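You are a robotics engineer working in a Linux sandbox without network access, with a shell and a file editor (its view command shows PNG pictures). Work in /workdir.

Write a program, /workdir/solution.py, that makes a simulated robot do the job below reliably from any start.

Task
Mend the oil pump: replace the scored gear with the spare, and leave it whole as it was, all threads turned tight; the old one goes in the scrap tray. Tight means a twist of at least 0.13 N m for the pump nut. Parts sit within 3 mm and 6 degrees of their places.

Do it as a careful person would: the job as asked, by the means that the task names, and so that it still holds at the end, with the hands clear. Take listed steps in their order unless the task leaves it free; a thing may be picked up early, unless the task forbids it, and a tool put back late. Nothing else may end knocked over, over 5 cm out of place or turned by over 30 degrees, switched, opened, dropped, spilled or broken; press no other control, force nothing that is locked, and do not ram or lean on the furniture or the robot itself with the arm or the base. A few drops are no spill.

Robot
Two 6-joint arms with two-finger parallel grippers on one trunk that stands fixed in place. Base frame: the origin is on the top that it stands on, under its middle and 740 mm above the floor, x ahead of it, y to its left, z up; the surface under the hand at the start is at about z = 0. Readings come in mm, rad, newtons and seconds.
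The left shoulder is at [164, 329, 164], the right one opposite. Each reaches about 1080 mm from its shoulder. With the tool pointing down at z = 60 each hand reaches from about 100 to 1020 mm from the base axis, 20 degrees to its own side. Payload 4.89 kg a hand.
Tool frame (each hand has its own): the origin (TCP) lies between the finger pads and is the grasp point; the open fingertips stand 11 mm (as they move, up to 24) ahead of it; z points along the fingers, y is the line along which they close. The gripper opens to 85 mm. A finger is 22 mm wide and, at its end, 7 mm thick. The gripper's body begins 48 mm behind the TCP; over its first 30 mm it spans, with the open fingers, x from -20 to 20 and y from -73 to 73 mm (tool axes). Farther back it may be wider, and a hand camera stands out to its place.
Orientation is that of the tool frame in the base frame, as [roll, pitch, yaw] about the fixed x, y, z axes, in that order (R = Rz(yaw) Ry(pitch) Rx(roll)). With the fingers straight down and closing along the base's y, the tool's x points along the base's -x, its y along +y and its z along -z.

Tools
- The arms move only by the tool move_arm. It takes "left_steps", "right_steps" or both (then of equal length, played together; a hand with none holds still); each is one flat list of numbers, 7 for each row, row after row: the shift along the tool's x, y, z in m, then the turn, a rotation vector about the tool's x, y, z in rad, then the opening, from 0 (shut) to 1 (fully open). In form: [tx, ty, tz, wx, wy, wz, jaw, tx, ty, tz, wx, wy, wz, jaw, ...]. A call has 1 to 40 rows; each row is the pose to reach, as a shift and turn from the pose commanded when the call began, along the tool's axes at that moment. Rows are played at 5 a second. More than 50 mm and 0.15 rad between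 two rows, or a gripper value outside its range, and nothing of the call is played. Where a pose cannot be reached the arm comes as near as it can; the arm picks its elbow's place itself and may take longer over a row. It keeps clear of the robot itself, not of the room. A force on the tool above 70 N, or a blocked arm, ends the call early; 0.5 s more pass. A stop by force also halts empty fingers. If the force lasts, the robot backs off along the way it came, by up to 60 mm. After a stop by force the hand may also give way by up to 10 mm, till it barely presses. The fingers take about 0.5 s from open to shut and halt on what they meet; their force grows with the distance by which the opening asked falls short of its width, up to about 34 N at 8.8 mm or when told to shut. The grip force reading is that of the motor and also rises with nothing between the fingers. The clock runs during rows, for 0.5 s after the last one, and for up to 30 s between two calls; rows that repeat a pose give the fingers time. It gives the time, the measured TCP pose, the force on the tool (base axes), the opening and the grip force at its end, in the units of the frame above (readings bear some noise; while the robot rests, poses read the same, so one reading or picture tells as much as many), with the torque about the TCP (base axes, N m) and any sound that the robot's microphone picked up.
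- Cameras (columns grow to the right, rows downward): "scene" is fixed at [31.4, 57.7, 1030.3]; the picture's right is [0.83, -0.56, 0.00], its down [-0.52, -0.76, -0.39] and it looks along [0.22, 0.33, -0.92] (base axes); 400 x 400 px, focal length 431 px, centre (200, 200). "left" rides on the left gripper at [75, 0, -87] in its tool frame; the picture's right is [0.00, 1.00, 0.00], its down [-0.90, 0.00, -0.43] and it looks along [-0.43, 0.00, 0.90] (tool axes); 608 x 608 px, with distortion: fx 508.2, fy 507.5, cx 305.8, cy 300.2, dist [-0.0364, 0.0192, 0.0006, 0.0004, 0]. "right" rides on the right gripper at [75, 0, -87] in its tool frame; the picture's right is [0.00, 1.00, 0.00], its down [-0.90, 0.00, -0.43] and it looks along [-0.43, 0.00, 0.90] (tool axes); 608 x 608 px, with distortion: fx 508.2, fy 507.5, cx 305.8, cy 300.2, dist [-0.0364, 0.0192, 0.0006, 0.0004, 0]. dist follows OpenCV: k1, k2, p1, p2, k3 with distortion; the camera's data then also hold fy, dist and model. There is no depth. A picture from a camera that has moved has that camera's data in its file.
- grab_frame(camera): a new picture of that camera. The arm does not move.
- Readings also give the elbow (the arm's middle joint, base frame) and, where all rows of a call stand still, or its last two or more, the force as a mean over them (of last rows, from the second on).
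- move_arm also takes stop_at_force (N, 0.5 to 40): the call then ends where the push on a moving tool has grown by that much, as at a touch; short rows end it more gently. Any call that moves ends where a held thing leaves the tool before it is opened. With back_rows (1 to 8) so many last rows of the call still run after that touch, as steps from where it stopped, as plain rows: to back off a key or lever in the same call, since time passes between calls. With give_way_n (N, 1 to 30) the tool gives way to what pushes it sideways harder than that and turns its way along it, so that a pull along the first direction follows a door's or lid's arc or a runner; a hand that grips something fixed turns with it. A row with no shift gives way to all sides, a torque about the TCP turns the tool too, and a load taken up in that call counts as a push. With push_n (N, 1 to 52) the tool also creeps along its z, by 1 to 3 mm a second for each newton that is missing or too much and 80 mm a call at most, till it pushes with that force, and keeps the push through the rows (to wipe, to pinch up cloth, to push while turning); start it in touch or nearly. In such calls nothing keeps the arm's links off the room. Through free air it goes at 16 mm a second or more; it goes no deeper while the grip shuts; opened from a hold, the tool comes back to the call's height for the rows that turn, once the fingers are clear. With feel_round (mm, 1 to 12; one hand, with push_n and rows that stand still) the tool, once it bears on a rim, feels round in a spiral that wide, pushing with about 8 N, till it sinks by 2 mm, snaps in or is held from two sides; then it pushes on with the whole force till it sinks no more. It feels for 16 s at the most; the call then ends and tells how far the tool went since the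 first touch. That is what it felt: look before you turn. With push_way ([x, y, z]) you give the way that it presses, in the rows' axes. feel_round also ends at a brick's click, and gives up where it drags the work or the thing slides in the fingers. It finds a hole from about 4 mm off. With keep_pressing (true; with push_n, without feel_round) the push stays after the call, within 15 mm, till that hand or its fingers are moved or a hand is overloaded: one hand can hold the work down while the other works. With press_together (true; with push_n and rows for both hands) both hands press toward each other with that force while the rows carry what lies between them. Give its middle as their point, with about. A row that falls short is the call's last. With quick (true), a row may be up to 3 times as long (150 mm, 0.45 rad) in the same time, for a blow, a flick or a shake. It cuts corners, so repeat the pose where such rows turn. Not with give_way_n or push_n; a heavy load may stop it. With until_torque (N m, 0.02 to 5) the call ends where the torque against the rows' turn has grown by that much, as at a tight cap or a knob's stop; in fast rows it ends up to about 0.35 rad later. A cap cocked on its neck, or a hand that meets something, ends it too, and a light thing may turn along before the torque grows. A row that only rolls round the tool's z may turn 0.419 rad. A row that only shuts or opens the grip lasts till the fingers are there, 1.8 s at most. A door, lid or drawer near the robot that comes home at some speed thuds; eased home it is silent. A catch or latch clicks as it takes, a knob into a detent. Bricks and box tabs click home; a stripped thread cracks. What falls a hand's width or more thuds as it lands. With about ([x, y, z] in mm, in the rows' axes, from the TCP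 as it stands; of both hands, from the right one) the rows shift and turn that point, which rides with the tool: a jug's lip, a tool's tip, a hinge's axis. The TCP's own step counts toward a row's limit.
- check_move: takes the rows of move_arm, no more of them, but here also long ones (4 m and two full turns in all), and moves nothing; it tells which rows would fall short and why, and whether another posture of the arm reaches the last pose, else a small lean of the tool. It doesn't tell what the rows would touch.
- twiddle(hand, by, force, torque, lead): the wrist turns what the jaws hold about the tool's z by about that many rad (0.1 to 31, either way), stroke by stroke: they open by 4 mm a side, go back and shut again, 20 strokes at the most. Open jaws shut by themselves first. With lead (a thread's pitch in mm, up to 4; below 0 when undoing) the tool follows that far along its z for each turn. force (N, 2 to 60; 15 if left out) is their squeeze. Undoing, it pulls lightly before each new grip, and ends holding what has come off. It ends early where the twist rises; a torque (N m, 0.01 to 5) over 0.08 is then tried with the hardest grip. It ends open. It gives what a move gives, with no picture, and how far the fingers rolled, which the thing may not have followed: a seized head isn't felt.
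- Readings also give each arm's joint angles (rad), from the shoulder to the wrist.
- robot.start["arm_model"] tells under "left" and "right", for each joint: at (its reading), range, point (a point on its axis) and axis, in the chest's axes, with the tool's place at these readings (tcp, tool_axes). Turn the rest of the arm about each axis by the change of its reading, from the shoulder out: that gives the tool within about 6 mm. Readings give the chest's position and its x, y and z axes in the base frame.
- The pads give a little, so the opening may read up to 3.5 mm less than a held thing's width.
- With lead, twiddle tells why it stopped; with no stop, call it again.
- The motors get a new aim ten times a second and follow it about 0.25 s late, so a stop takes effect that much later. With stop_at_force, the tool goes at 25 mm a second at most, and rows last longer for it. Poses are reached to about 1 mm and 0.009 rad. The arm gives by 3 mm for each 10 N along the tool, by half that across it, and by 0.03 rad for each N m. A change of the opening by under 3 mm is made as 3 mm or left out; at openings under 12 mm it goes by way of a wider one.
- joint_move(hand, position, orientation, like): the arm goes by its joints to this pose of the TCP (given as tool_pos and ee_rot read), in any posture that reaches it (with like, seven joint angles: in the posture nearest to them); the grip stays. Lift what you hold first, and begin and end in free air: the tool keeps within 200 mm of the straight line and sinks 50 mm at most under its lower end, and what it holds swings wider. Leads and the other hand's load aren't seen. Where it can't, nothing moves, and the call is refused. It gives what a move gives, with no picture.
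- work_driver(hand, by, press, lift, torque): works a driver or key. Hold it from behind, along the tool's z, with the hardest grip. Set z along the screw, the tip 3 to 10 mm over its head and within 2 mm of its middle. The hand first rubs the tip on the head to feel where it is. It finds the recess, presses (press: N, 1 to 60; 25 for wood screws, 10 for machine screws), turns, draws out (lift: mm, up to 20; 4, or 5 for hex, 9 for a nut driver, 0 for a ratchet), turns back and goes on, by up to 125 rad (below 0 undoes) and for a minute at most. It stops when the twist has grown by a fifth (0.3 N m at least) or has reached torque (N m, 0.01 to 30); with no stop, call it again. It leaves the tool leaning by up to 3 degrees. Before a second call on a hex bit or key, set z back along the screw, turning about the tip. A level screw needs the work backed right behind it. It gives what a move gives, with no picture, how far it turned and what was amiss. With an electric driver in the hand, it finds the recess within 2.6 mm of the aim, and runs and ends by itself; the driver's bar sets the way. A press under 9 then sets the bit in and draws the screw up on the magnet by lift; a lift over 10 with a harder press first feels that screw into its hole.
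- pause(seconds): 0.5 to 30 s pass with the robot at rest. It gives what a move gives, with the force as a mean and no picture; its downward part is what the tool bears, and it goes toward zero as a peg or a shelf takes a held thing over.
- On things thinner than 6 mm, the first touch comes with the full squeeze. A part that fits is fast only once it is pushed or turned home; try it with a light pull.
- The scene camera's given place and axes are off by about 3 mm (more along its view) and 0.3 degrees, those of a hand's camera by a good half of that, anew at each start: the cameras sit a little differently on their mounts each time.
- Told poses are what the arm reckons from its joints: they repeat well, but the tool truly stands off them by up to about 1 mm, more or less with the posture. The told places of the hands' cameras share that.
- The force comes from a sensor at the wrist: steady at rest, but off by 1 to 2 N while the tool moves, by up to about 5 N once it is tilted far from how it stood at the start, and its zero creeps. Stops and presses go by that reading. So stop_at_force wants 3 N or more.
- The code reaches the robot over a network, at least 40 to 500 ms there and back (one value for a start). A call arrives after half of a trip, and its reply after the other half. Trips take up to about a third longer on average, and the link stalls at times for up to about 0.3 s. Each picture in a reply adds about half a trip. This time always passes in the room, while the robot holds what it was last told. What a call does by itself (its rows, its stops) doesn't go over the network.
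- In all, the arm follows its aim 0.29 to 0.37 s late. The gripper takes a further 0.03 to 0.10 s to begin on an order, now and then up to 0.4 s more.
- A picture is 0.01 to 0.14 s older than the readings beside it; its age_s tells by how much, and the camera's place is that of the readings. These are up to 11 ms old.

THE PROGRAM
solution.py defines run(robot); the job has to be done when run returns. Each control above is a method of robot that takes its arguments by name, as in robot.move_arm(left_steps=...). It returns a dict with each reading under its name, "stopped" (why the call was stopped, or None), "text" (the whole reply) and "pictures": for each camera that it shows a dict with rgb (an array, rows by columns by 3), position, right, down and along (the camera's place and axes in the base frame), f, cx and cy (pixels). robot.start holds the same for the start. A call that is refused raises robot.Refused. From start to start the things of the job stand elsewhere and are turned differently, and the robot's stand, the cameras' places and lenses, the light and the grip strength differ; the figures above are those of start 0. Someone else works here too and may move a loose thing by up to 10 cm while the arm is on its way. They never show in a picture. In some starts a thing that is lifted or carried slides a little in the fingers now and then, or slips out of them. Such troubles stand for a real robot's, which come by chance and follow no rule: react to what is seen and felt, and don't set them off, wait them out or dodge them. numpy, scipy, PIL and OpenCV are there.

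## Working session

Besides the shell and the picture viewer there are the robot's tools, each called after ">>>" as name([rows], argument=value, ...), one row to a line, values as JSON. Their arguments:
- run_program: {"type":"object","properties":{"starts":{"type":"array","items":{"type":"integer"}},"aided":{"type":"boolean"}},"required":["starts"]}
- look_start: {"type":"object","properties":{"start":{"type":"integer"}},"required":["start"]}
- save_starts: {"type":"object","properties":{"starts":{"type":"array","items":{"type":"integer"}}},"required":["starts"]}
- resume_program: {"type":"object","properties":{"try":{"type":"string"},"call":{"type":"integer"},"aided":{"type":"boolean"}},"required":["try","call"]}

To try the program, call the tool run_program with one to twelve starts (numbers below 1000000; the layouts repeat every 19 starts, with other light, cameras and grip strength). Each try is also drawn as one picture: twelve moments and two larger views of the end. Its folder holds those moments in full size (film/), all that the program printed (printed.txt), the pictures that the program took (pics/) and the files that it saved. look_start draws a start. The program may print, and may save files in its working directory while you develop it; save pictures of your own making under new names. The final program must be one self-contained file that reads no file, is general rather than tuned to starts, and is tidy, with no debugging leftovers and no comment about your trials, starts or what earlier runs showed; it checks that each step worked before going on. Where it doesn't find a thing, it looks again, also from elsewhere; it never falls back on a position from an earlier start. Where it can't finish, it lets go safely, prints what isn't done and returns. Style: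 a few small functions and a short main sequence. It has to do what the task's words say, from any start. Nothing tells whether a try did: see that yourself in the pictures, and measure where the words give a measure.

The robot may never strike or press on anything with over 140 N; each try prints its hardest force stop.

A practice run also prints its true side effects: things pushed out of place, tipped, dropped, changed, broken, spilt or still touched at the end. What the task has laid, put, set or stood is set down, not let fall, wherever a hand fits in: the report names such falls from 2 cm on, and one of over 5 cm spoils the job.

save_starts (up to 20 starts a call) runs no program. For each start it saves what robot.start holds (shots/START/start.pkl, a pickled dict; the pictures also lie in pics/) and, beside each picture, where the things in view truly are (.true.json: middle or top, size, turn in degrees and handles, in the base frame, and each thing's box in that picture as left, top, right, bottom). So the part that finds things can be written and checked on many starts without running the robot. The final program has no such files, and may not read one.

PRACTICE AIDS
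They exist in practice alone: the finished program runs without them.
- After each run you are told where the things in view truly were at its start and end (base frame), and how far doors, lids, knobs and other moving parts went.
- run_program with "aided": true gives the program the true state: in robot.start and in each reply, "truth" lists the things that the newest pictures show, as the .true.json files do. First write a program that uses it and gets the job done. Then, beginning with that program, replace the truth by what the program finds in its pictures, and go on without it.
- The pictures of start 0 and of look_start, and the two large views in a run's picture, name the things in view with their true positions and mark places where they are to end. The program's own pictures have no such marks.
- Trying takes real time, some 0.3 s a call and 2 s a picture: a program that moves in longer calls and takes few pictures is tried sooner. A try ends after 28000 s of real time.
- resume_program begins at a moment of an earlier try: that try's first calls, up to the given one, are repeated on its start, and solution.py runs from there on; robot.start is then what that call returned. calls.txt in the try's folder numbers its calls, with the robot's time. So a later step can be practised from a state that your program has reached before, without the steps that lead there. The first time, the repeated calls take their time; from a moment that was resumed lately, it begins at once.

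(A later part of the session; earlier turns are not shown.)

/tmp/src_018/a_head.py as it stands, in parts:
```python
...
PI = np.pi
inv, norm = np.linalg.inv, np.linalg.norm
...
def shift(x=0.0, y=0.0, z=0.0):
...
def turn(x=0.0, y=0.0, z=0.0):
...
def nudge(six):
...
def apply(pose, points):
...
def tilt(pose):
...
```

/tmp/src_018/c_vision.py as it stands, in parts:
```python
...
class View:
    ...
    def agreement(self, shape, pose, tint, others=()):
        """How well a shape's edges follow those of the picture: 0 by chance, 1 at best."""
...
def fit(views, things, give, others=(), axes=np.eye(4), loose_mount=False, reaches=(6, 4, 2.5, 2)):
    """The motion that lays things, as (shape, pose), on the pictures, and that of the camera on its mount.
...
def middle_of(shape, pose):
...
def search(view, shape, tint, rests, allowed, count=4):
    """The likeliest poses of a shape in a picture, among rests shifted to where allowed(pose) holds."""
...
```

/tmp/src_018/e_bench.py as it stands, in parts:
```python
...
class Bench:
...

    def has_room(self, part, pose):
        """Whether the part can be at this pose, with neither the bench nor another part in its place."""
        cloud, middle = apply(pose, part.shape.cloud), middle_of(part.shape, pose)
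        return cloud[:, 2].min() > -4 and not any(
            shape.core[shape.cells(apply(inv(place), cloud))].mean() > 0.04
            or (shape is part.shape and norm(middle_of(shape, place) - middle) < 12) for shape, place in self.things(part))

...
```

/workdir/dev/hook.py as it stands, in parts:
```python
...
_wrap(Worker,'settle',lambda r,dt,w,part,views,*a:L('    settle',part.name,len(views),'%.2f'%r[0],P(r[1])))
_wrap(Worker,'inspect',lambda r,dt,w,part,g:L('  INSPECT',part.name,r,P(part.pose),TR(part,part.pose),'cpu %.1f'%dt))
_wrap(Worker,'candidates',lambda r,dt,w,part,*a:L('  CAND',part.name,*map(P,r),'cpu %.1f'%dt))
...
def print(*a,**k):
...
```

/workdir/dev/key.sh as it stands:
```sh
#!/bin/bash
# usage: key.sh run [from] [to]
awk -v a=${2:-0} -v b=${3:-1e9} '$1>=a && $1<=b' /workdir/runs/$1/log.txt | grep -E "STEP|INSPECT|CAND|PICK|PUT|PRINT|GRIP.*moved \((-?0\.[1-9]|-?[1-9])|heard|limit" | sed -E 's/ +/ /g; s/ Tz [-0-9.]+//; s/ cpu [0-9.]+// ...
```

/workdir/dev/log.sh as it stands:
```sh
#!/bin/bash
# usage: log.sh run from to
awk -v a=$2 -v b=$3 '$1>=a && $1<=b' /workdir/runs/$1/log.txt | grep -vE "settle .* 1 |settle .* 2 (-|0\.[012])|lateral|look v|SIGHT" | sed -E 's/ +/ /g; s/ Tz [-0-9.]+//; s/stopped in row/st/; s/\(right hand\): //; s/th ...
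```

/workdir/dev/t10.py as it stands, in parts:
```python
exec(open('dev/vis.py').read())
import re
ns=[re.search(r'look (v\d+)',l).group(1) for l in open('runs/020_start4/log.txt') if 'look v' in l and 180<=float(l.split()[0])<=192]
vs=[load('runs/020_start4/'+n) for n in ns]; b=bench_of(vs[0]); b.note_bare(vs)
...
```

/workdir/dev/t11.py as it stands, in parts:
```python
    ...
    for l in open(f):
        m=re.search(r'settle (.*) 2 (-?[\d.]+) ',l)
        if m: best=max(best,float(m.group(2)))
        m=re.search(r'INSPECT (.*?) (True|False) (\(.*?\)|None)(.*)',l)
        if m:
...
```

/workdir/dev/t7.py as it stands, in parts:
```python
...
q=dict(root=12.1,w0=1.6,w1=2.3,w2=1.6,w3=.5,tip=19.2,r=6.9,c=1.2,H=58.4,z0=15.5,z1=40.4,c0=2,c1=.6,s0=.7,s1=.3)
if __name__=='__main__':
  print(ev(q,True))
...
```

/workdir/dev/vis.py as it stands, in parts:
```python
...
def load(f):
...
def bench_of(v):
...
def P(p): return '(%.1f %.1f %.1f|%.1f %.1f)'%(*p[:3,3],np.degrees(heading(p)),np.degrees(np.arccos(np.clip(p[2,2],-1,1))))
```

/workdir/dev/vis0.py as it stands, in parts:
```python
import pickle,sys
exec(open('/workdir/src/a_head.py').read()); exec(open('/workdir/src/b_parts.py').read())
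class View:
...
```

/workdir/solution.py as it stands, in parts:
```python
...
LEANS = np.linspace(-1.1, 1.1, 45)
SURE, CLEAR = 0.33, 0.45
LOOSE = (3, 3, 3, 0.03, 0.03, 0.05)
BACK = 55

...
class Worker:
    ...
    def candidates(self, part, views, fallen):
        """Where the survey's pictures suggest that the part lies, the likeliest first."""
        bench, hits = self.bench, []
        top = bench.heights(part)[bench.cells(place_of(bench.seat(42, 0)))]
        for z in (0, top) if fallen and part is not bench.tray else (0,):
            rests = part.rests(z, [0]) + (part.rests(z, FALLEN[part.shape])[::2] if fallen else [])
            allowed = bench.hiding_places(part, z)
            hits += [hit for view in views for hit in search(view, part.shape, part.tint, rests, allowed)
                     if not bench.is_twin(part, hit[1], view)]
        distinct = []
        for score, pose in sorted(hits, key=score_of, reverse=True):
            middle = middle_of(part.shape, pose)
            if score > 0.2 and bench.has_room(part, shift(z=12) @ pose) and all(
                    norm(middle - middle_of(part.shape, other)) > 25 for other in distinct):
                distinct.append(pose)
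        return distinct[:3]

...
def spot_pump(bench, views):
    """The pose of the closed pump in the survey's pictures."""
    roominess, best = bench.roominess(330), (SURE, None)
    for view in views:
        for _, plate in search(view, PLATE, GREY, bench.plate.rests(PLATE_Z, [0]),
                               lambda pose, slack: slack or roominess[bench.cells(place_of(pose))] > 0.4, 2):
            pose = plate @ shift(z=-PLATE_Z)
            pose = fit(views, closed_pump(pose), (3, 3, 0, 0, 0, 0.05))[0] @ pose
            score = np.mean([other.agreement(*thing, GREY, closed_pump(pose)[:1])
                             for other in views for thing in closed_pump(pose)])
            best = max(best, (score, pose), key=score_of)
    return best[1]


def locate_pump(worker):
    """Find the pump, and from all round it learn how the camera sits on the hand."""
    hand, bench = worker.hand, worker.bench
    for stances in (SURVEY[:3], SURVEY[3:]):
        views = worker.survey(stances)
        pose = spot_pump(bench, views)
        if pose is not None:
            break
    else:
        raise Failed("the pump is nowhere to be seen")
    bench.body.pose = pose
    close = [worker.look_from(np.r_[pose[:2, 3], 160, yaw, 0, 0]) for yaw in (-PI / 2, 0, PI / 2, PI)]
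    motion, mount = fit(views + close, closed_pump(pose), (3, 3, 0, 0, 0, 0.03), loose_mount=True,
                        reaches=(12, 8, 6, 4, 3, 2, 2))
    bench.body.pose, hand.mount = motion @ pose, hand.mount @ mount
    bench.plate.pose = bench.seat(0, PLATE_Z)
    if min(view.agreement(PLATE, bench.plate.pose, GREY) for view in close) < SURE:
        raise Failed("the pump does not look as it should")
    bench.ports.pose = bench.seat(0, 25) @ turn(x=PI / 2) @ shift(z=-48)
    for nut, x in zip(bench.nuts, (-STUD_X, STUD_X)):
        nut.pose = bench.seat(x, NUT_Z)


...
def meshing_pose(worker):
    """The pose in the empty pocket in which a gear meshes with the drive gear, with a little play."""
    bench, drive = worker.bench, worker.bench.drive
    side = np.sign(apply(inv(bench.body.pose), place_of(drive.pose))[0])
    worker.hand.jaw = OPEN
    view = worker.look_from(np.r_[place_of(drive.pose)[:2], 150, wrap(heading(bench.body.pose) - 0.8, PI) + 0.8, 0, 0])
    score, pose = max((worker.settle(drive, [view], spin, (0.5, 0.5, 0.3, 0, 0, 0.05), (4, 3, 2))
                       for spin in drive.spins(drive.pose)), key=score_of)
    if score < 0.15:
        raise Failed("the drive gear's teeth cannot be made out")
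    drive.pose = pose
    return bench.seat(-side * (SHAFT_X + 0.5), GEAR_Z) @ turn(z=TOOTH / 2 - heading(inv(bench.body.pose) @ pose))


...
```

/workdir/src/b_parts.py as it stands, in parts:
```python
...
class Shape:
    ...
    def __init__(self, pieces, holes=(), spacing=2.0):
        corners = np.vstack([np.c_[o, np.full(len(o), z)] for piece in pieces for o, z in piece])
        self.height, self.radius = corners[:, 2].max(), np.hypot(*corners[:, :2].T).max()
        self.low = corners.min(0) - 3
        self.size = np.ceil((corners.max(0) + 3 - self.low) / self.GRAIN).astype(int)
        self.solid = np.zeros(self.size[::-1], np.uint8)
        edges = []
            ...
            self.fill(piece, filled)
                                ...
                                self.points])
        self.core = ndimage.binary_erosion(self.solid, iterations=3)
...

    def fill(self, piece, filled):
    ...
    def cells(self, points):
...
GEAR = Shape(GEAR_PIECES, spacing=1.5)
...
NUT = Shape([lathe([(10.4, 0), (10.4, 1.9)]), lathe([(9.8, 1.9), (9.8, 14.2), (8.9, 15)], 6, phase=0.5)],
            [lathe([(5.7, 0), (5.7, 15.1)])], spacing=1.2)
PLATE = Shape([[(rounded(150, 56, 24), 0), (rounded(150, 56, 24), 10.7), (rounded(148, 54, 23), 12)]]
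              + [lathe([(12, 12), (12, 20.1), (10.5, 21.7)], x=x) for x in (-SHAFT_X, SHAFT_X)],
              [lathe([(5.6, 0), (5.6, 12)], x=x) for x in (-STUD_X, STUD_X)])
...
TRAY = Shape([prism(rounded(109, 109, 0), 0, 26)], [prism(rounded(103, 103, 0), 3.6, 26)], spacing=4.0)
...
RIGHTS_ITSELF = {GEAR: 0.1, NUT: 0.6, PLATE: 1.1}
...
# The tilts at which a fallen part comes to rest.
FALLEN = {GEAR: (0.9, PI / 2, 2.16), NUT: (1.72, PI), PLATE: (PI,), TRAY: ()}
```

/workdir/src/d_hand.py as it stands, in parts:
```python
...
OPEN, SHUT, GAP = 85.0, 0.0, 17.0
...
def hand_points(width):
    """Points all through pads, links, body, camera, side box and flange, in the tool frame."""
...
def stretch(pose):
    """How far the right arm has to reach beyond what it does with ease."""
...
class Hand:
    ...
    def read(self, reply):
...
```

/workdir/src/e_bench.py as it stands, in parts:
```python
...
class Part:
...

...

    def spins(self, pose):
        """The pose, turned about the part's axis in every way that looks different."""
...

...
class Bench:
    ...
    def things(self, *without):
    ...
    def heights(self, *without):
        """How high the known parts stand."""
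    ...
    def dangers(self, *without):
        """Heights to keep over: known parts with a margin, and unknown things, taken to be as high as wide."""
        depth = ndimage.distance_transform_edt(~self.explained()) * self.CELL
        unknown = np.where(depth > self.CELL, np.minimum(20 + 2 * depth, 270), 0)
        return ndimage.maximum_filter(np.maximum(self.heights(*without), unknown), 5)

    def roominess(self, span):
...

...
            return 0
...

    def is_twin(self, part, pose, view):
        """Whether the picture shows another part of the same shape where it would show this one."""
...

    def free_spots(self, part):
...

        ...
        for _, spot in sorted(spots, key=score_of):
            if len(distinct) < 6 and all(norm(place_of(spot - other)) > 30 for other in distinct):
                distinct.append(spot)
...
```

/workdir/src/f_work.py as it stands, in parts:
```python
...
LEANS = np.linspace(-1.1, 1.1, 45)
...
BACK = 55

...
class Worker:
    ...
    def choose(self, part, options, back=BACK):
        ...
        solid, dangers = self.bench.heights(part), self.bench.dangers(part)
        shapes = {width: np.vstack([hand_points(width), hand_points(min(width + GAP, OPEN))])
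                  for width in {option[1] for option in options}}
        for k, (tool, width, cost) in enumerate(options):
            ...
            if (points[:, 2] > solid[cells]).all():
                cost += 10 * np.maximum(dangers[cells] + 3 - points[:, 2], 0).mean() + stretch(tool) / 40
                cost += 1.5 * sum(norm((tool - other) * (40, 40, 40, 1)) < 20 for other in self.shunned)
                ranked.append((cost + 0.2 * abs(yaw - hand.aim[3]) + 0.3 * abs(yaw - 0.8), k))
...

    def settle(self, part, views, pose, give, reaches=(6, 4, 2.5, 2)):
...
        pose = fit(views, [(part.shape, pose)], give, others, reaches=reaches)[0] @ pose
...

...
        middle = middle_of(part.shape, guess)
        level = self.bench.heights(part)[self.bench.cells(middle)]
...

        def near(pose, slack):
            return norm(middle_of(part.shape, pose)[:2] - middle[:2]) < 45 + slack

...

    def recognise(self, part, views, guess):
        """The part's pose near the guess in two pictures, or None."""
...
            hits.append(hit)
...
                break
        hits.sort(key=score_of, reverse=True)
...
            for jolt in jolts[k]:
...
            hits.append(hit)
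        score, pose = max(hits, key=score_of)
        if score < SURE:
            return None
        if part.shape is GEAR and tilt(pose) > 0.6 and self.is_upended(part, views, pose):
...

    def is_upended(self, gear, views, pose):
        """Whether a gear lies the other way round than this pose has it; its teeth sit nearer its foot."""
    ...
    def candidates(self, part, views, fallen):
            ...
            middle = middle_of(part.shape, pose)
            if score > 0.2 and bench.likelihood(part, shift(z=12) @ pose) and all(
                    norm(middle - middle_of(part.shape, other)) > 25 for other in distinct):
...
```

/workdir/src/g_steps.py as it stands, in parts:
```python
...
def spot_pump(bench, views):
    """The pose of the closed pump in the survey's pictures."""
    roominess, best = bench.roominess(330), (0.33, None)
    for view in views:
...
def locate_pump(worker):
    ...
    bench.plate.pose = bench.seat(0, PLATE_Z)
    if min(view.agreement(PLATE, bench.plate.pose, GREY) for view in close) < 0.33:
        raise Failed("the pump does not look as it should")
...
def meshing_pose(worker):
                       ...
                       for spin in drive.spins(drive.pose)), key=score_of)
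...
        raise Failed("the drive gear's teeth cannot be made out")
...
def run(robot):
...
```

```bash
cd /workdir && python3 - <<'E'
def sub(f,a,b,n=1):
    s=open('src/'+f).read(); assert s.count(a)>=1,(f,a); open('src/'+f,'w').write(s.replace(a,b,n))
sub('b_parts.py','''# The tilts at which a fallen part comes to rest.''','''# How well its edges commonly agree with a picture of it.
CLARITY = {GEAR: 0.57, NUT: 0.74, PLATE: 0.82, TRAY: 0.8}
# The tilts at which a fallen part comes to rest.''')
s=open('src/e_bench.py').read()
a=s.index('    def has_room('); b=s.index('    def is_twin(')
s=s[:a]+'''    def likelihood(self, part, pose):
        """0 if the bench or another part is in the way of this pose, 1 if one of them bears it, else a little less."""
        cloud, others = apply(pose, part.shape.cloud), self.things(part)
        insides = [(shape, shape.cells(apply(inv(place), cloud))) for shape, place in others]
        if cloud[:, 2].min() < -3 or any(shape.core[cells].mean() > 0.04 for shape, cells in insides):
            return 0
        return 1 if cloud[:, 2].min() < 2 or any(shape.fringe[cells].any() for shape, cells in insides) else 0.85

'''+s[b:]
open('src/e_bench.py','w').write(s)
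sub('b_parts.py','''        self.core = ndimage.binary_erosion(self.solid, iterations=3)
''','''        self.core = ndimage.binary_erosion(self.solid, iterations=3)
        self.fringe = ndimage.binary_dilation(self.solid, iterations=2)
''')
sub('f_work.py','''SURE, CLEAR = 0.33, 0.45
LOOSE = (3, 3, 3, 0.03, 0.03, 0.05)
''','''SURE, CLEAR = 0.56, 0.86
RESTING, LOOSE, FREE = (3, 3, 0.5, 0.003, 0.003, 0.05), (3, 3, 3, 0.03, 0.03, 0.05), (3, 3, 3, 0.1, 0.1, 0.1)
''')
s=open('src/f_work.py').read()
a=s.index('    def settle('); b=s.index('    def is_upended(')
s=s[:a]+'''    def settle(self, part, views, pose, give, reaches=(6, 4, 2.5, 2)):
        """Fit a part to the pictures from this pose on; gives a score, near 1 for a true pose, and the pose."""
        bench, others = self.bench, self.bench.things(part)
        pose = fit(views, [(part.shape, pose)], give, others, reaches=reaches)[0] @ pose
        score = min(view.agreement(part.shape, pose, part.tint, others) for view in views) / CLARITY[part.shape]
        return score * bench.likelihood(part, pose) * (not bench.is_twin(part, pose, views[0])), pose

    def hypotheses(self, part, views, guess):
        """Scored poses near the guess: as guessed, at rest on a known level, then at rest on something unknown."""
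        middle = middle_of(part.shape, guess)
        level = self.bench.heights(part)[self.bench.cells(middle)]
        levels = [(z, RESTING) for z in {0, level}] + [(z, LOOSE) for z in level + np.array([14, -12, 26]) if z > 0]
        families = [(part.spins(shift(*-middle[:2]) @ guess), LOOSE)] + [
            (part.rests(z, [slope]), give) for z, give in levels for slope in (0, *FALLEN[part.shape])]

        def near(pose, slack):
            return norm(middle_of(part.shape, pose)[:2] - middle[:2]) < 45 + slack

        for rests, give in families:
            for _, pose in search(views[0], part.shape, part.tint, rests, near, 2):
                swings = (0, PI) if 0.6 < tilt(pose) < 2.6 else (0,)
                poses = [self.settle(part, views[:1], part.moved(pose, turn(z=swing)), LEVEL, (5, 3))[1] for swing in swings]
                yield max((self.settle(part, views, pose, give) for pose in poses), key=score_of)

    def recognise(self, part, views, guess):
        """The part's pose near the guess in two pictures, or None."""
        hits = [(0, guess)]
        for hit in self.hypotheses(part, views, guess):
            hits.append(hit)
            if hit[0] > CLEAR:
                break
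        hits.sort(key=score_of, reverse=True)
        jolts = np.random.default_rng(0).normal(0, (2, 2, 3, 0.15, 0.15, 0.15), (3, 12, 6))
        for k, hit in enumerate(hits[:3] if 0.25 < hits[0][0] < 0.75 else []):
            for jolt in jolts[k]:
                hit = max(hit, self.settle(part, views, part.moved(hit[1], nudge(jolt)), FREE), key=score_of)
            hits.append(hit)
        score, pose = max(hits, key=score_of)
        if score < SURE:
            return None
        if part.shape is GEAR and tilt(pose) > 0.6 and self.is_upended(part, views, pose):
            return self.settle(part, views, pose @ shift(z=28) @ turn(x=PI) @ shift(z=-28), FREE)[1]
        return pose

'''+s[b:]
open('src/f_work.py','w').write(s)
sub('f_work.py','''RESTING, LOOSE, FREE = (3, 3, 0.5, 0.003, 0.003, 0.05), (3, 3, 3, 0.03, 0.03, 0.05), (3, 3, 3, 0.1, 0.1, 0.1)
''','''# How far a pose may be off along and about the base's axes.
LEVEL, RESTING = (2, 2, 0, 0, 0, 0.05), (3, 3, 0.5, 0.003, 0.003, 0.05)
LOOSE, FREE = (3, 3, 3, 0.03, 0.03, 0.05), (3, 3, 3, 0.1, 0.1, 0.1)
''')
sub('f_work.py','bench.has_room(part, shift(z=12) @ pose)','bench.likelihood(part, shift(z=12) @ pose)')
sub('e_bench.py','''    def spins(self, pose):''','''    def moved(self, pose, motion):
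        """The pose after a motion about the part's middle."""
        middle = shift(*middle_of(self.shape, pose))
        return middle @ motion @ inv(middle) @ pose

    def spins(self, pose):''')
sub('g_steps.py','bench.roominess(330), (SURE, None)','bench.roominess(330), (0.33, None)')
sub('g_steps.py','for view in close) < SURE:','for view in close) < 0.33:')
sub('g_steps.py','if score < 0.15:','if score < 0.25:')
E
cat > dev/t12.py <<'E'
# replay recognise on logged inspections that were not plainly upright
exec(open('dev/vis.py').read())
import re
class W(Worker):
    def __init__(s,b): s.bench=b
def cases(pattern):
    for f in sorted(glob.glob('/workdir/runs/%s/log.txt'%pattern)):
        looks=[]
        for l in open(f):
            m=re.search(r'look (v\d+)',l)
            if m: looks.append(m.group(1))
            m=re.search(r'INSPECT (.*?) (True|False) (\(.*?\)|None)',l)
            if m: yield f[:-7],looks[-2:],m.group(1),m.group(2),m.group(3),float(l.split()[0])
def replay(d,looks,name,guess=None):
    vs=[load(d+n) for n in looks]; b=bench_of(vs[0]); part=next(p for p in b.parts if p.name==name)
    tool=(vs[0].tool+vs[1].tool)/2
    if guess is None: guess=part.pose
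    if guess is None: guess=shift(*tool[:2,3])
    w=W(b); t=time.process_time(); pose=w.recognise(part,vs,guess); dt=time.process_time()-t
    out='None'
    if pose is not None:
        m=middle_of(part.shape,pose); ts=[t for v in vs for t in v.d['truth'] or [] if 'centre' in t]
        t=min(ts,key=lambda t:norm(np.array(t['centre'])-m))
        sc=min(v.agreement(part.shape,pose,part.tint,b.things(part)) for v in vs)/CLARITY[part.shape]
        out='%s %.2f | %s tilt %s d=%s'%(P(pose),sc,t['name'],t.get('tilt'),np.round(m-t['centre'],1))
    return out+' cpu %.1f'%dt,vs,part,pose
if __name__=='__main__':
    for d,looks,name,ok,p,t in cases(sys.argv[1]):
        v=[float(x) for x in re.findall(r'-?[\d.]+',p)]
        if sys.argv[2] in name and (ok=='False' or v[4]>0 or 1<v[2]<25):
            print(d.split('/')[-2],t,name[:6],'was',ok,p,'now',replay(d,looks,name)[0],flush=True)
E
python3 dev/t12.py '020*' nut & python3 dev/t12.py '01[78]*' nut > /tmp/o2.txt; wait; cat /tmp/o2.txt
```

```text
020_start10 178.6 first  was False (350.6 215.3 90.8|64.1 0.1) now None cpu 4.0
020_start10 198.5 first  was True (258.7 -88.0 39.9|27.3 118.8) now None cpu 33.3
020_start10 228.6 first  was False (261.5 -86.5 39.9|27.0 118.8) now None cpu 25.5
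020_start10 255.8 first  was False None now None cpu 32.4
020_start10 266.9 first  was False None now None cpu 35.6
020_start10 279.2 first  was True (174.0 43.4 10.5|-35.4 98.5) now (174.0 43.4 10.5|-34.4 98.5) 1.03 | pump nut tilt 99 d=[0.9 1.6 0.4] cpu 5.4
020_start10 308.0 first  was False (115.5 19.1 2.9|-152.0 18.2) now None cpu 19.0
020_start10 333.8 first  was False None now None cpu 33.8
020_start12 602.7 first  was False (282.7 209.5 0.0|-151.5 0.0) now None cpu 0.3
020_start4 177.8 first  was False (299.6 45.5 91.6|-123.0 1.1) now None cpu 13.5
020_start4 201.7 first  was False None now None cpu 23.4
020_start4 212.6 first  was True (411.5 -89.2 9.5|-9.5 106.7) now (392.3 -88.3 10.2|177.9 98.6) 0.95 | pump nut tilt 99 d=[-0.3 -0.6  0.1] cpu 3.9
020_start4 240.0 first  was True (358.9 -39.3 11.9|31.0 106.4) now (343.4 -48.8 10.5|-156.8 99.2) 0.96 | pump nut tilt 99 d=[-0.3 -0.9  0.3] cpu 0.8
018_start1 315.7 second was False (350.2 -4.9 90.2|49.6 0.4) now None cpu 12.6
018_start1 335.4 second was True (294.9 -194.5 10.8|-114.1 97.0) now None cpu 30.2
018_start1 370.8 second was True (258.4 -119.8 9.6|-61.2 96.9) now (258.2 -119.6 9.5|-68.9 94.9) 0.95 | pump nut tilt 99 d=[-0.4 -0.1 -0.1] cpu 0.9
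018_start10 318.2 second was False (350.7 95.2 90.7|55.8 1.1) now None cpu 14.6
018_start4 323.1 second was False (299.7 165.6 90.6|-115.3 0.4) now None cpu 16.3
018_start4 346.6 second was False None now None cpu 32.4
018_start4 355.9 second was True (274.5 -42.7 7.4|-34.8 24.3) now None cpu 19.1
018_start4 375.9 second was False (274.5 -42.7 7.4|-34.8 24.3) now None cpu 16.8
018_start4 395.5 second was False None now None cpu 29.5
018_start4 404.7 second was False None now None cpu 15.7
018_start4 417.1 second was True (313.8 259.4 9.9|93.9 99.8) now (313.9 259.2 10.4|84.2 98.6) 0.85 | pump nut tilt 99 d=[-0.9 -1.2  0.3] cpu 14.3
018_start4 441.6 second was True (313.8 259.6 10.4|93.4 100.9) now (313.9 259.6 10.2|94.3 100.3) 0.93 | pump nut tilt 99 d=[-0.9 -0.8 -0.1] cpu 1.0
018_start4 465.2 second was True (313.7 259.8 11.0|90.0 104.1) now (313.8 259.5 10.4|92.6 101.0) 0.87 | pump nut tilt 99 d=[-0.9 -0.9 -0.1] cpu 0.8
018_start4 488.5 second was True (313.4 260.0 11.0|92.0 104.9) now (313.4 260.0 11.0|91.2 104.8) 0.86 | pump nut tilt 99 d=[-1.1 -0.2  0. ] cpu 0.9
018_start9 570.7 first  was False (270.4 -41.6 0.0|30.1 0.0) now None cpu 0.3
018_start9 592.1 first  was True (308.4 272.4 1.7|27.9 10.2) now None cpu 15.1
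018_start9 606.1 first  was True (306.2 271.3 9.2|-33.0 11.1) now None cpu 12.0
018_start9 629.0 first  was True (306.1 268.1 9.4|-20.5 5.8) now None cpu 9.4
018_start9 649.3 first  was True (304.5 269.0 27.6|153.0 168.4) now None cpu 13.5
018_start9 687.2 first  was True (291.8 356.1 9.9|130.6 100.0) now (291.8 356.2 9.6|128.7 99.2) 0.75 | pump nut tilt 99 d=[ 0.5  1.7 -0.6] cpu 10.5
018_start9 725.2 first  was True (292.9 356.5 9.3|125.8 99.0) now (293.0 356.5 9.5|113.7 99.1) 0.85 | pump nut tilt 99 d=[ 0.4  1.  -0.7] cpu 7.8
018_start9 762.6 first  was True (293.4 356.7 9.8|119.2 99.9) now (293.3 355.8 11.8|114.0 99.9) 0.88 | pump nut tilt 99 d=[0.7 0.2 1.5] cpu 5.5
018_start9 799.5 first  was True (293.8 356.8 9.0|125.0 100.0) now (293.8 356.8 9.0|121.8 100.0) 0.81 | pump nut tilt 99 d=[ 1.   1.2 -1.3] cpu 8.8Traceback (most recent call last):
  File "/workdir/dev/t12.py", line 31, in <module>
    print(d.split('/')[-2],t,name[:6],'was',ok,p,'now',replay(d,looks,name)[0],flush=True)
                                                       ~~~~~~^^^^^^^^^^^^^^
  File "/workdir/dev/t12.py", line 23, in replay
    t=min(ts,key=lambda t:norm(np.array(t['centre'])-m))
ValueError: min() iterable argument is empty
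```

```bash
cd /workdir && python3 - <<'E'
s=open('dev/t12.py').read()
s=s.replace("if 'centre' in t]\n","if 'centre' in t]+[dict(name='none',centre=[0,0,0])]\n")
s=s.replace("if sys.argv[2] in name and (ok=='False' or v[4]>0 or 1<v[2]<25):","if sys.argv[2] in name and t>float((sys.argv+[0])[3]) and (ok=='False' or v[4]>0 or 1<v[2]<25 and 'gear' not in name):")
open('dev/t12.py','w').write(s)
E
(python3 dev/t12.py '020_start[4-9]' nut 270; python3 dev/t12.py '020*' tray;  python3 dev/t12.py '0[12]*' plate) > /tmp/o1.txt 2>&1 & python3 dev/t12.py '0[12]*' gear > /tmp/o2.txt 2>&1; wait; cat /tmp/o1.txt /tmp/o2.txt | cut -c1-190
```

```text
Still running in the background as job /tmp/bash_jobs.1000/4ebfbff4c74e (pid 5784).
```

```bash
cat /tmp/o1.txt /tmp/o2.txt | cut -c1-190; ps aux | grep t12 | head -4
```

```text
020_start4 280.1 first  was True (141.5 -41.6 7.8|160.6 22.9) now (138.8 -42.2 14.7|177.5 180.0) 1.06 | none tilt None d=[138.8 -42.2   7.2] cpu 5.6
020_start4 300.4 first  was True (134.5 -105.3 14.8|164.3 10.9) now (134.3 -105.5 14.8|-164.9 179.9) 1.09 | pump nut tilt 180 d=[ 0.3 -1.5 -0.7] cpu 6.8
020_start4 323.4 first  was True (134.7 -105.5 13.9|-164.3 178.5) now (134.3 -105.5 15.3|-165.4 179.0) 0.81 | pump nut tilt 180 d=[ 0.1 -1.5 -0.2] cpu 16.0
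020_start4 354.4 first  was True (215.6 -56.1 10.2|-8.2 98.5) now (215.4 -56.2 11.5|-10.1 103.0) 0.88 | pump nut tilt 99 d=[ 0.1 -0.5  0.8] cpu 1.5
020_start9 711.4 second was False (306.5 259.5 -0.0|29.9 0.0) now None cpu 2.7
020_start9 734.1 second was True (349.5 331.1 10.4|-138.9 172.4) now (350.5 331.3 -0.9|-27.1 0.7) 1.05 | pump nut tilt 0 d=[ 0.6  1.2 -1.4] cpu 1.5
020_start5 411.8 scrap  was True (288.2 365.5 17.2|-1.2 16.4) now (285.7 364.6 0.1|0.1 0.0) 0.85 | scrap tray tilt 0 d=[-4.3 -0.4  0.1] cpu 5.3
015_start2 363.0 end pl was True (350.5 55.6 70.5|90.1 0.7) now (350.5 55.6 70.6|90.1 0.7) 0.99 | pump end plate tilt 0 d=[0.4 0.4 0.4] cpu 1.5
015_start9 368.7 end pl was True (300.5 106.0 70.7|90.0 0.3) now (300.5 106.0 70.6|90.1 0.4) 0.99 | pump end plate tilt 0 d=[0.5 1.  0.4] cpu 1.4
016_start0 332.8 end pl was True (300.5 105.7 70.8|90.1 0.5) now (300.5 105.7 70.8|90.1 0.5) 1.02 | pump end plate tilt 0 d=[0.5 0.6 0.6] cpu 1.5
016_start1 313.3 end pl was True (349.7 53.9 70.4|-89.8 0.5) now (349.7 53.9 70.4|-89.8 0.5) 1.02 | pump end plate tilt 0 d=[-0.4 -1.2  0.2] cpu 1.6
016_start1 336.4 end pl was True (315.8 64.8 84.6|-125.5 4.3) now (315.9 64.8 84.6|54.7 3.8) 1.01 | pump end plate tilt 8 d=[ 0.1 -1.1  0.4] cpu 12.2
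016_start2 348.0 end pl was True (350.6 55.7 70.7|-89.8 0.8) now (350.6 55.7 70.7|-89.8 0.8) 0.99 | pump end plate tilt 0 d=[0.5 0.6 0.5] cpu 1.4
016_start3 325.1 end pl was True (351.3 55.1 70.8|-89.8 0.5) now (351.4 55.1 70.7|-89.8 0.5) 1.03 | pump end plate tilt 0 d=[1.3 0.  0.6] cpu 1.1
016_start4 347.8 end pl was True (299.5 104.1 70.6|90.2 0.2) now (299.5 104.1 70.6|90.2 0.2) 1.02 | pump end plate tilt 0 d=[-0.5 -0.9  0.5] cpu 1.4
016_start4 371.3 end pl was True (297.4 104.9 65.1|90.2 3.6) now None cpu 17.3
016_start4 395.1 end pl was True (299.9 104.3 59.1|90.9 2.6) now None cpu 17.0
016_start4 419.2 end pl was True (300.2 104.4 58.2|90.9 3.2) now None cpu 16.4
016_start4 444.2 end pl was True (300.2 104.4 57.8|90.9 3.0) now None cpu 18.7
016_start4 468.5 end pl was True (300.2 104.4 57.7|90.7 2.7) now None cpu 18.4
016_start5 319.4 end pl was True (248.6 104.8 70.3|90.2 0.6) now (248.6 104.8 70.3|90.2 0.6) 0.98 | pump end plate tilt 0 d=[-1.4 -0.3  0.2] cpu 1.4
018_start8 475.9 end pl was False (162.4 67.4 0.0|-90.0 0.0) now None cpu 13.1
015_start2 449.4 scored was True (350.4 38.6 30.1|107.6 0.2) now (350.0 38.6 30.2|71.9 0.5) 1.13 | scored gear tilt 0 d=[0.3 0.7 0.2] cpu 1.2
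015_start2 482.1 scored was True (397.6 213.4 3.7|85.0 0.4) now (397.6 213.7 3.4|85.2 0.2) 0.92 | scored gear tilt 0 d=[ 0.7  0.8 -0.6] cpu 1.0
015_start9 436.1 scored was True (300.1 89.1 30.2|107.7 0.3) now (299.9 89.1 30.0|72.0 0.5) 1.09 | scored gear tilt 0 d=[ 0.1  1.2 -0. ] cpu 1.0
015_start9 467.0 scored was True (174.1 124.5 4.4|111.2 0.4) now (174.0 124.7 4.0|111.3 0.3) 0.92 | scored gear tilt 0 d=[-0.   0.8 -0. ] cpu 0.8
016_start0 383.0 scored was True (299.7 88.9 30.7|107.9 0.1) now (299.4 88.8 30.5|72.2 0.5) 1.14 | scored gear tilt 0 d=[-0.3  0.8  0.5] cpu 0.9
016_start0 414.8 scored was True (339.3 366.5 3.4|90.3 0.3) now (339.2 367.0 3.1|90.4 0.1) 0.96 | scored gear tilt 0 d=[ 0.2  0.9 -0.9] cpu 0.7
016_start0 443.2 spare  was False None now None cpu 87.0
016_start0 449.7 spare  was False None now None cpu 78.8
016_start0 486.3 spare  was False None now None cpu 37.8
016_start0 499.4 spare  was False None now None cpu 41.1
016_start0 527.6 spare  was False None now None cpu 60.9
016_start0 540.1 spare  was True (332.7 132.5 21.3|0.1 90.5) now None cpu 44.9
016_start0 553.2 spare  was False (332.7 132.5 21.3|0.1 90.5) now None cpu 58.3
016_start0 591.5 spare  was False None now None cpu 42.3
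016_start0 598.5 spare  was False None now None cpu 59.4
016_start0 605.6 spare  was False None now None cpu 43.5
016_start0 648.5 spare  was False None now None cpu 34.7
016_start0 656.1 spare  was False None now None cpu 42.3
016_start0 684.9 spare  was True (91.4 253.4 0.4|-11.6 0.2) now (91.6 253.4 0.2|-11.6 0.2) 1.06 | spare tilt 0 d=[-0.3  0.4  0.2] cpu 0.7
016_start0 744.2 spare  was False (299.3 89.0 57.7|45.0 0.2) now None cpu 58.9
016_start0 782.6 spare  was False None now None cpu 41.4
016_start0 789.6 spare  was False None now None cpu 46.1
016_start0 796.2 spare  was False None now None cpu 56.0
016_start0 833.4 spare  was False None now None cpu 37.3
016_start0 840.6 spare  was False None now None cpu 62.0
016_start0 847.0 spare  was False None now None cpu 72.0
016_start0 874.6 spare  was False None now None cpu 56.2
016_start0 880.7 spare  was False None now None cpu 66.1
016_start0 887.4 spare  was False None now None cpu 45.0
016_start0 922.3 spare  was False None now None cpu 59.5
016_start0 928.8 spare  was False None now None cpu 62.6
agent     6018  0.0  0.0   4320  2692 ?        S    18:37   0:00 grep t12
```

```bash
cd /workdir && kill -- -$(cat /tmp/bash_jobs.1000/4ebfbff4c74e/pid); pkill -f t12.py; cat > dev/t13.py <<'E'
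import sys; sys.argv=['x']; __name__='lib'
exec(open('dev/t12.py').read())
import cProfile,pstats
cs=[c for c in cases('016_start0') if c[5] in (443.2,)]
d,looks,name,ok,p,t=cs[0]
cProfile.run('print(replay(d,looks,name)[0])','/tmp/prof')
pstats.Stats('/tmp/prof').sort_stats('cumtime').print_stats(16)
E
OMP_NUM_THREADS=1 OPENBLAS_NUM_THREADS=1 python3 dev/t13.py | cut -c1-130 | grep -v "^$" | head -30; grep -h "INSPECT spare.* True" runs/0[12]*/log.txt | grep -vE "\|-?[0-9.]+ [0-2]\.[0-9]\)" | cut -c1-150 | head -20; grep -l "INSPECT spare.* True.*|-\?[0-9.]* [0-9][0-9]" runs/0[12]*/log.txt
```

```text
None cpu 40.8
Wed Dec 30 18:38:44 2026    /tmp/prof
         11996373 function calls (11981982 primitive calls) in 40.989 seconds
   Ordered by: cumulative time
   List reduced from 386 to 16 due to restriction <16>
   ncalls  tottime  percall  cumtime  percall filename:lineno(function)
        1    0.000    0.000   41.009   41.009 {built-in method builtins.exec}
        1    0.000    0.000   41.009   41.009 <string>:1(<module>)
        1    0.000    0.000   41.009   41.009 <string>:14(replay)
        1    0.000    0.000   40.957   40.957 <string>:131(recognise)
       43    0.002    0.000   40.957    0.952 <string>:114(hypotheses)
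    15654    0.601    0.000   24.744    0.002 <string>:79(edges)
      144    0.005    0.000   22.398    0.156 <string>:107(settle)
12113/4101    0.009    0.000   20.990    0.005 {built-in method builtins.max}
      144    0.027    0.000   19.625    0.136 <string>:120(fit)
    19452    9.946    0.001   18.581    0.001 <string>:98(hides)
       21    0.065    0.003   18.531    0.882 <string>:170(search)
    14718    1.466    0.000   18.115    0.001 <string>:157(probe)
      114    0.000    0.000   17.478    0.153 <string>:129(<genexpr>)
    15654    1.945    0.000   16.135    0.001 <string>:105(shown_from)
 540.1 #323   INSPECT spare gear True (332.7 132.5 21.3|0.1 90.5) T drive gear (300 121 52) yaw -90.0 tilt 0 d=(32.8 -17.8 -31.0) cpu 2.5
 484.1 #311   INSPECT spare gear True (207.2 86.6 17.0|-1.8 89.6) T spare (210 58 19) yaw 1.0 tilt 90 d=(-2.2 -0.7 -1.8) cpu 0.8
 494.2 #320   INSPECT spare gear True (208.4 86.1 19.4|-3.4 88.5) T spare (210 58 19) yaw 1.0 tilt 90 d=(-0.9 -1.2 1.2) cpu 0.8
 503.5 #329   INSPECT spare gear True (208.3 86.1 20.0|-3.3 88.5) T spare (210 58 19) yaw 1.0 tilt 90 d=(-1.0 -1.3 1.8) cpu 0.8
 512.8 #338   INSPECT spare gear True (208.6 86.3 19.2|-3.4 88.5) T spare (210 58 19) yaw 1.0 tilt 90 d=(-0.7 -1.0 1.0) cpu 0.8
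 522.2 #347   INSPECT spare gear True (208.4 86.3 19.0|-3.5 88.5) T spare (210 58 19) yaw 1.0 tilt 90 d=(-0.9 -1.0 0.8) cpu 0.9
 527.8 #295   INSPECT spare gear True (154.4 258.2 19.3|-26.9 88.0) T spare (144 230 19) yaw 160.0 tilt 90 d=(0.1 0.8 1.3) cpu 0.7
 540.0 #293   INSPECT spare gear True (407.1 149.5 18.5|-150.7 87.3) T spare (391 172 19) yaw -144.0 tilt 90 d=(-1.6 0.5 0.9) cpu 0.8
 559.9 #307   INSPECT spare gear True (407.3 149.7 17.3|-149.0 87.9) T spare (391 172 19) yaw -144.0 tilt 90 d=(-1.3 0.7 -0.6) cpu 0.8
 579.7 #321   INSPECT spare gear True (407.1 149.1 18.4|-150.0 87.6) T spare (391 172 19) yaw -144.0 tilt 90 d=(-1.4 0.2 0.6) cpu 0.8
 599.6 #335   INSPECT spare gear True (407.0 149.4 18.2|-149.5 87.8) T spare (391 172 19) yaw -144.0 tilt 90 d=(-1.5 0.5 0.3) cpu 0.8
 619.4 #349   INSPECT spare gear True (407.0 149.2 18.9|-146.8 88.8) T spare (391 172 19) yaw -144.0 tilt 90 d=(-1.4 0.4 0.5) cpu 0.8
 639.5 #363   INSPECT spare gear True (407.0 149.3 18.4|-148.1 88.3) T spare (391 172 19) yaw -144.0 tilt 90 d=(-1.4 0.4 0.2) cpu 0.8
 659.3 #377   INSPECT spare gear True (407.3 149.8 17.8|-149.0 88.2) T spare (391 172 19) yaw -144.0 tilt 90 d=(-1.2 0.8 -0.3) cpu 0.8
 679.0 #391   INSPECT spare gear True (407.3 149.5 17.5|-148.6 88.1) T spare (391 172 19) yaw -144.0 tilt 90 d=(-1.2 0.6 -0.6) cpu 0.7
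runs/016_start0/log.txt
runs/016_start1/log.txt
runs/017_start2/log.txt
runs/018_start5/log.txt
```

```bash
cd /workdir && cat > dev/t14.py <<'E'
import sys; __name__='lib'
exec(open('dev/t12.py').read())
_s=search; rec=[]
def search(*a):
    r=_s(*a); rec.append(max([h[0] for h in r],default=0)/CLARITY[a[1]]); return r
sel={'a':[('016_start1',484.1),('017_start2',527.8),('018_start5',540.0),('016_start1',336.4),('016_start0',486.3),('016_start0',591.5)],
     'b':[('020_start4',212.6),('020_start4',280.1),('020_start10',279.2),('018_start9',687.2),('020_start10',255.8),('020_start4',177.8),('020_start5',411.8)]}[sys.argv[1]]
for run,tt in sel:
    for d,looks,name,ok,p,t in cases(run):
        if t==tt:
            rec.clear(); vs=[load(d+n) for n in looks]
            g=shift(*((vs[0].tool+vs[1].tool)/2)[:2,3])@shift(4,-3) if 'plate' not in name else None
            print(run,t,name,replay(d,looks,name,g)[0],np.round(rec,2),flush=True)
E
export OMP_NUM_THREADS=1 OPENBLAS_NUM_THREADS=1; python3 dev/t14.py a > /tmp/o1.txt 2>&1 & python3 dev/t14.py b > /tmp/o2.txt 2>&1; wait; cat /tmp/o1.txt /tmp/o2.txt
```

```text
016_start1 484.1 spare gear (208.8 86.1 19.1|1.4 90.0) 1.03 | spare tilt 90 d=[-0.5 -0.9  0.1] cpu 5.8 [0.39 0.48 0.61 0.89]
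017_start2 527.8 spare gear (154.5 258.2 19.4|-20.3 89.9) 0.92 | spare tilt 90 d=[0.5 0.9 0.5] cpu 4.6 [0.41 0.41 0.58 0.76]
018_start5 540.0 spare gear (406.7 149.2 19.6|-143.9 89.9) 1.15 | spare tilt 90 d=[-1.6  0.5  0.7] cpu 5.1 [0.22 0.24 0.56 1.15]
016_start1 336.4 end plate (315.9 64.8 84.6|54.7 3.8) 1.01 | pump end plate tilt 8 d=[ 0.1 -1.1  0.4] cpu 5.4 [0.39 0.32 0.48 0.46 0.4  0.47]
016_start0 486.3 spare gear None cpu 24.8 [0.29 0.3  0.54 0.76 0.47 0.27 0.5  0.67 0.49 0.31 0.53 0.66 0.56]
016_start0 591.5 spare gear None cpu 25.5 [0.34 0.33 0.55 0.57 0.45 0.31 0.53 0.55 0.49 0.28 0.51 0.54 0.52 0.29
 0.43 0.55 0.52]
020_start4 212.6 first nut (392.3 -88.3 10.2|177.9 98.6) 0.95 | pump nut tilt 99 d=[-0.3 -0.6  0.1] cpu 1.5 [0.41 0.41 0.9 ]
020_start4 280.1 first nut (138.8 -42.2 14.7|177.5 180.0) 1.06 | none tilt None d=[138.8 -42.2   7.2] cpu 2.0 [0.77 0.77 0.58 1.09]
020_start10 279.2 first nut (174.0 43.4 10.5|-34.4 98.5) 1.03 | pump nut tilt 99 d=[0.9 1.6 0.4] cpu 1.2 [0.42 0.42 1.  ]
018_start9 687.2 first nut (291.8 356.2 9.6|128.7 99.2) 0.75 | pump nut tilt 99 d=[ 0.5  1.7 -0.6] cpu 8.6 [0.36 0.36 0.74 0.44 0.31 0.7  0.39 0.3  0.63 0.33]
020_start10 255.8 first nut None cpu 10.7 [0.37 0.37 0.69 0.44 0.4  0.68 0.44 0.64 0.66 0.56]
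020_start4 177.8 first nut None cpu 4.3 [0.   0.   0.   0.   0.1  0.25 0.11 0.   0.21 0.14 0.   0.15 0.   0.15
 0.21 0.17]
020_start5 411.8 scrap tray (286.5 364.1 2.3|0.1 1.6) 0.92 | scrap tray tilt 0 d=[-3.8 -0.7  2.3] cpu 0.5 [0.9]
```

```bash
cd /workdir && python3 - <<'E'
def sub(f,a,b,n=1):
    s=open('src/'+f).read(); assert s.count(a)>=1,(f,a); open('src/'+f,'w').write(s.replace(a,b,n))
sub('e_bench.py','known parts with a margin, and unknown things, taken to be as high as wide.','known parts and unknown things, which are taken to be tall, with a margin.')
sub('e_bench.py','np.minimum(20 + 2 * depth, 270)','(20 + 2 * depth).clip(85, 270)')
sub('e_bench.py','if len(distinct) < 6 and','if len(distinct) < 12 and')
sub('f_work.py','''                cost += 10 * np.maximum(dangers[cells] + 3 - points[:, 2], 0).mean() + stretch(tool) / 40
''','''                intrusion = np.maximum(dangers[cells] + 3 - points[:, 2], 0)
                cost += 15 * intrusion.mean() + 0.08 * intrusion.max() + stretch(tool) / 40
''')
sub('f_work.py','''        shapes = {width: np.vstack([hand_points(width), hand_points(min(width + GAP, OPEN))])
''','''        shapes = {width: np.unique(np.vstack([hand_points(width), hand_points(min(width + GAP, OPEN))]), axis=0)
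''')
E
dev/build.sh; dev/key.sh 020_start16 470 560; dev/log.sh 016_start4 350 372 | tail -22 | cut -c1-150
```

```text
1361 solution.py
 475.3 #285 PUT (349.5 39.0 31.5|40.7 0.1) short 1.7
 481.9 #292 INSPECT spare gear True (348.4 38.7 30.6|40.4 0.0) T spare (350 39 59) yaw 4.0 tilt 0 d=(-1.6 -0.3 0.6)
 481.9 #292 STEP fit_plate
 486.9 #297 INSPECT end plate True (185.2 5.9 0.0|-89.8 0.0) T pump end plate (186 5 11) yaw -90.0 tilt 0 d=(-0.8 0.9 -0.2)
 496.0 #303 PICK end plate (185.2 5.9 -0.0|-89.9 0.0) T pump end plate (186 5 11) yaw -90.0 tilt 0 d=(-0.8 0.9 -0.2) w 55.9
 498.9 #307 PRINT Trouble: the end plate slipped out of the fingers
 505.8 #314 INSPECT end plate True (194.3 10.4 0.0|-89.2 0.0) T pump end plate (195 10 11) yaw -89.0 tilt 0 d=(-0.7 0.4 -0.2)
 518.7 #320 PICK end plate (194.1 10.3 0.0|-89.2 0.0) T pump end plate (195 10 11) yaw -89.0 tilt 0 d=(-0.9 0.3 -0.2) w 55.9
 522.8 #324 PRINT Trouble: the end plate slipped out of the fingers
 532.3 #331 INSPECT end plate True (221.7 17.3 0.0|-91.8 0.0) T pump end plate (223 17 11) yaw -92.0 tilt 0 d=(-1.3 0.3 -0.2)
 544.2 #338 PICK end plate (221.7 17.6 0.0|-91.9 0.0) T pump end plate (223 17 11) yaw -92.0 tilt 0 d=(-1.3 0.6 -0.2) w 55.9
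 558.8 #346 PUT (349.1 56.3 70.6|-89.8 0.3) short -0.4
 351.5 #219 move 10 (299.9 104.2 146.7) y1.58 w 73.1 F (-0.1 0.3 -0.2) 
 352.8 #221 move 1 (299.2 104.1 137.3) y1.57 w 73.1 F (-0.5 -1.0 -0.7) 
 356.0 #222 move 12 {'stop_at_force': 7} (299.4 104.1 92.7) y1.57 w 72.8 F (-0.2 0.2 0.0) 
 358.0 #223 move 2 (299.3 104.0 92.7) y1.57 w 56.1 F (0.0 -0.5 -0.4) 
 358.0 #223 PICK end plate (299.4 104.3 70.8|90.1 0.1) T pump end plate (300 105 81) yaw -90.0 tilt 0 d=(-0.6 -0.7 0.6) w 56.1
 359.7 #225 move 7 (194.3 146.3 131.7) y1.57 w 0.0 F (0.2 -0.4 -0.6) st 5 the held thing left the tool
 359.7 #225 PRINT Trouble: the end plate slipped out of the fingers
 361.0 #226 move 2 (194.3 146.3 131.6) y1.57 w 13.9 F (0.4 -0.3 -0.8) 
 362.0 #227 move 1 (194.3 146.0 169.2) y1.56 w 13.9 F (0.1 -1.0 -1.0) 
 363.5 #228 move 2 (194.3 146.1 169.4) y1.57 w 84.7 F (0.4 -1.1 -1.2) 
 367.1 #230 move 14 (290.3 160.1 419.9) y0.05 w 84.7 F (-0.2 2.2 -1.8) 
 369.6 #233 move 7 (311.2 81.6 231.9) y0.51 w 84.7 F (0.2 -0.7 -0.6) 
 371.3 #235 move 4 (286.9 127.1 231.5) y0.50 w 84.7 F (-0.4 -1.1 -1.2) 
 371.3 #236 settle end plate 2 0.59 (297.4 104.9 65.1|90.2 3.6)
 371.3 #236 INSPECT end plate True (297.4 104.9 65.1|90.2 3.6) T scored gear (300 88 59) yaw -72.0 tilt 0 d=(-1.9 16.9 16.9) cpu 1.0
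```

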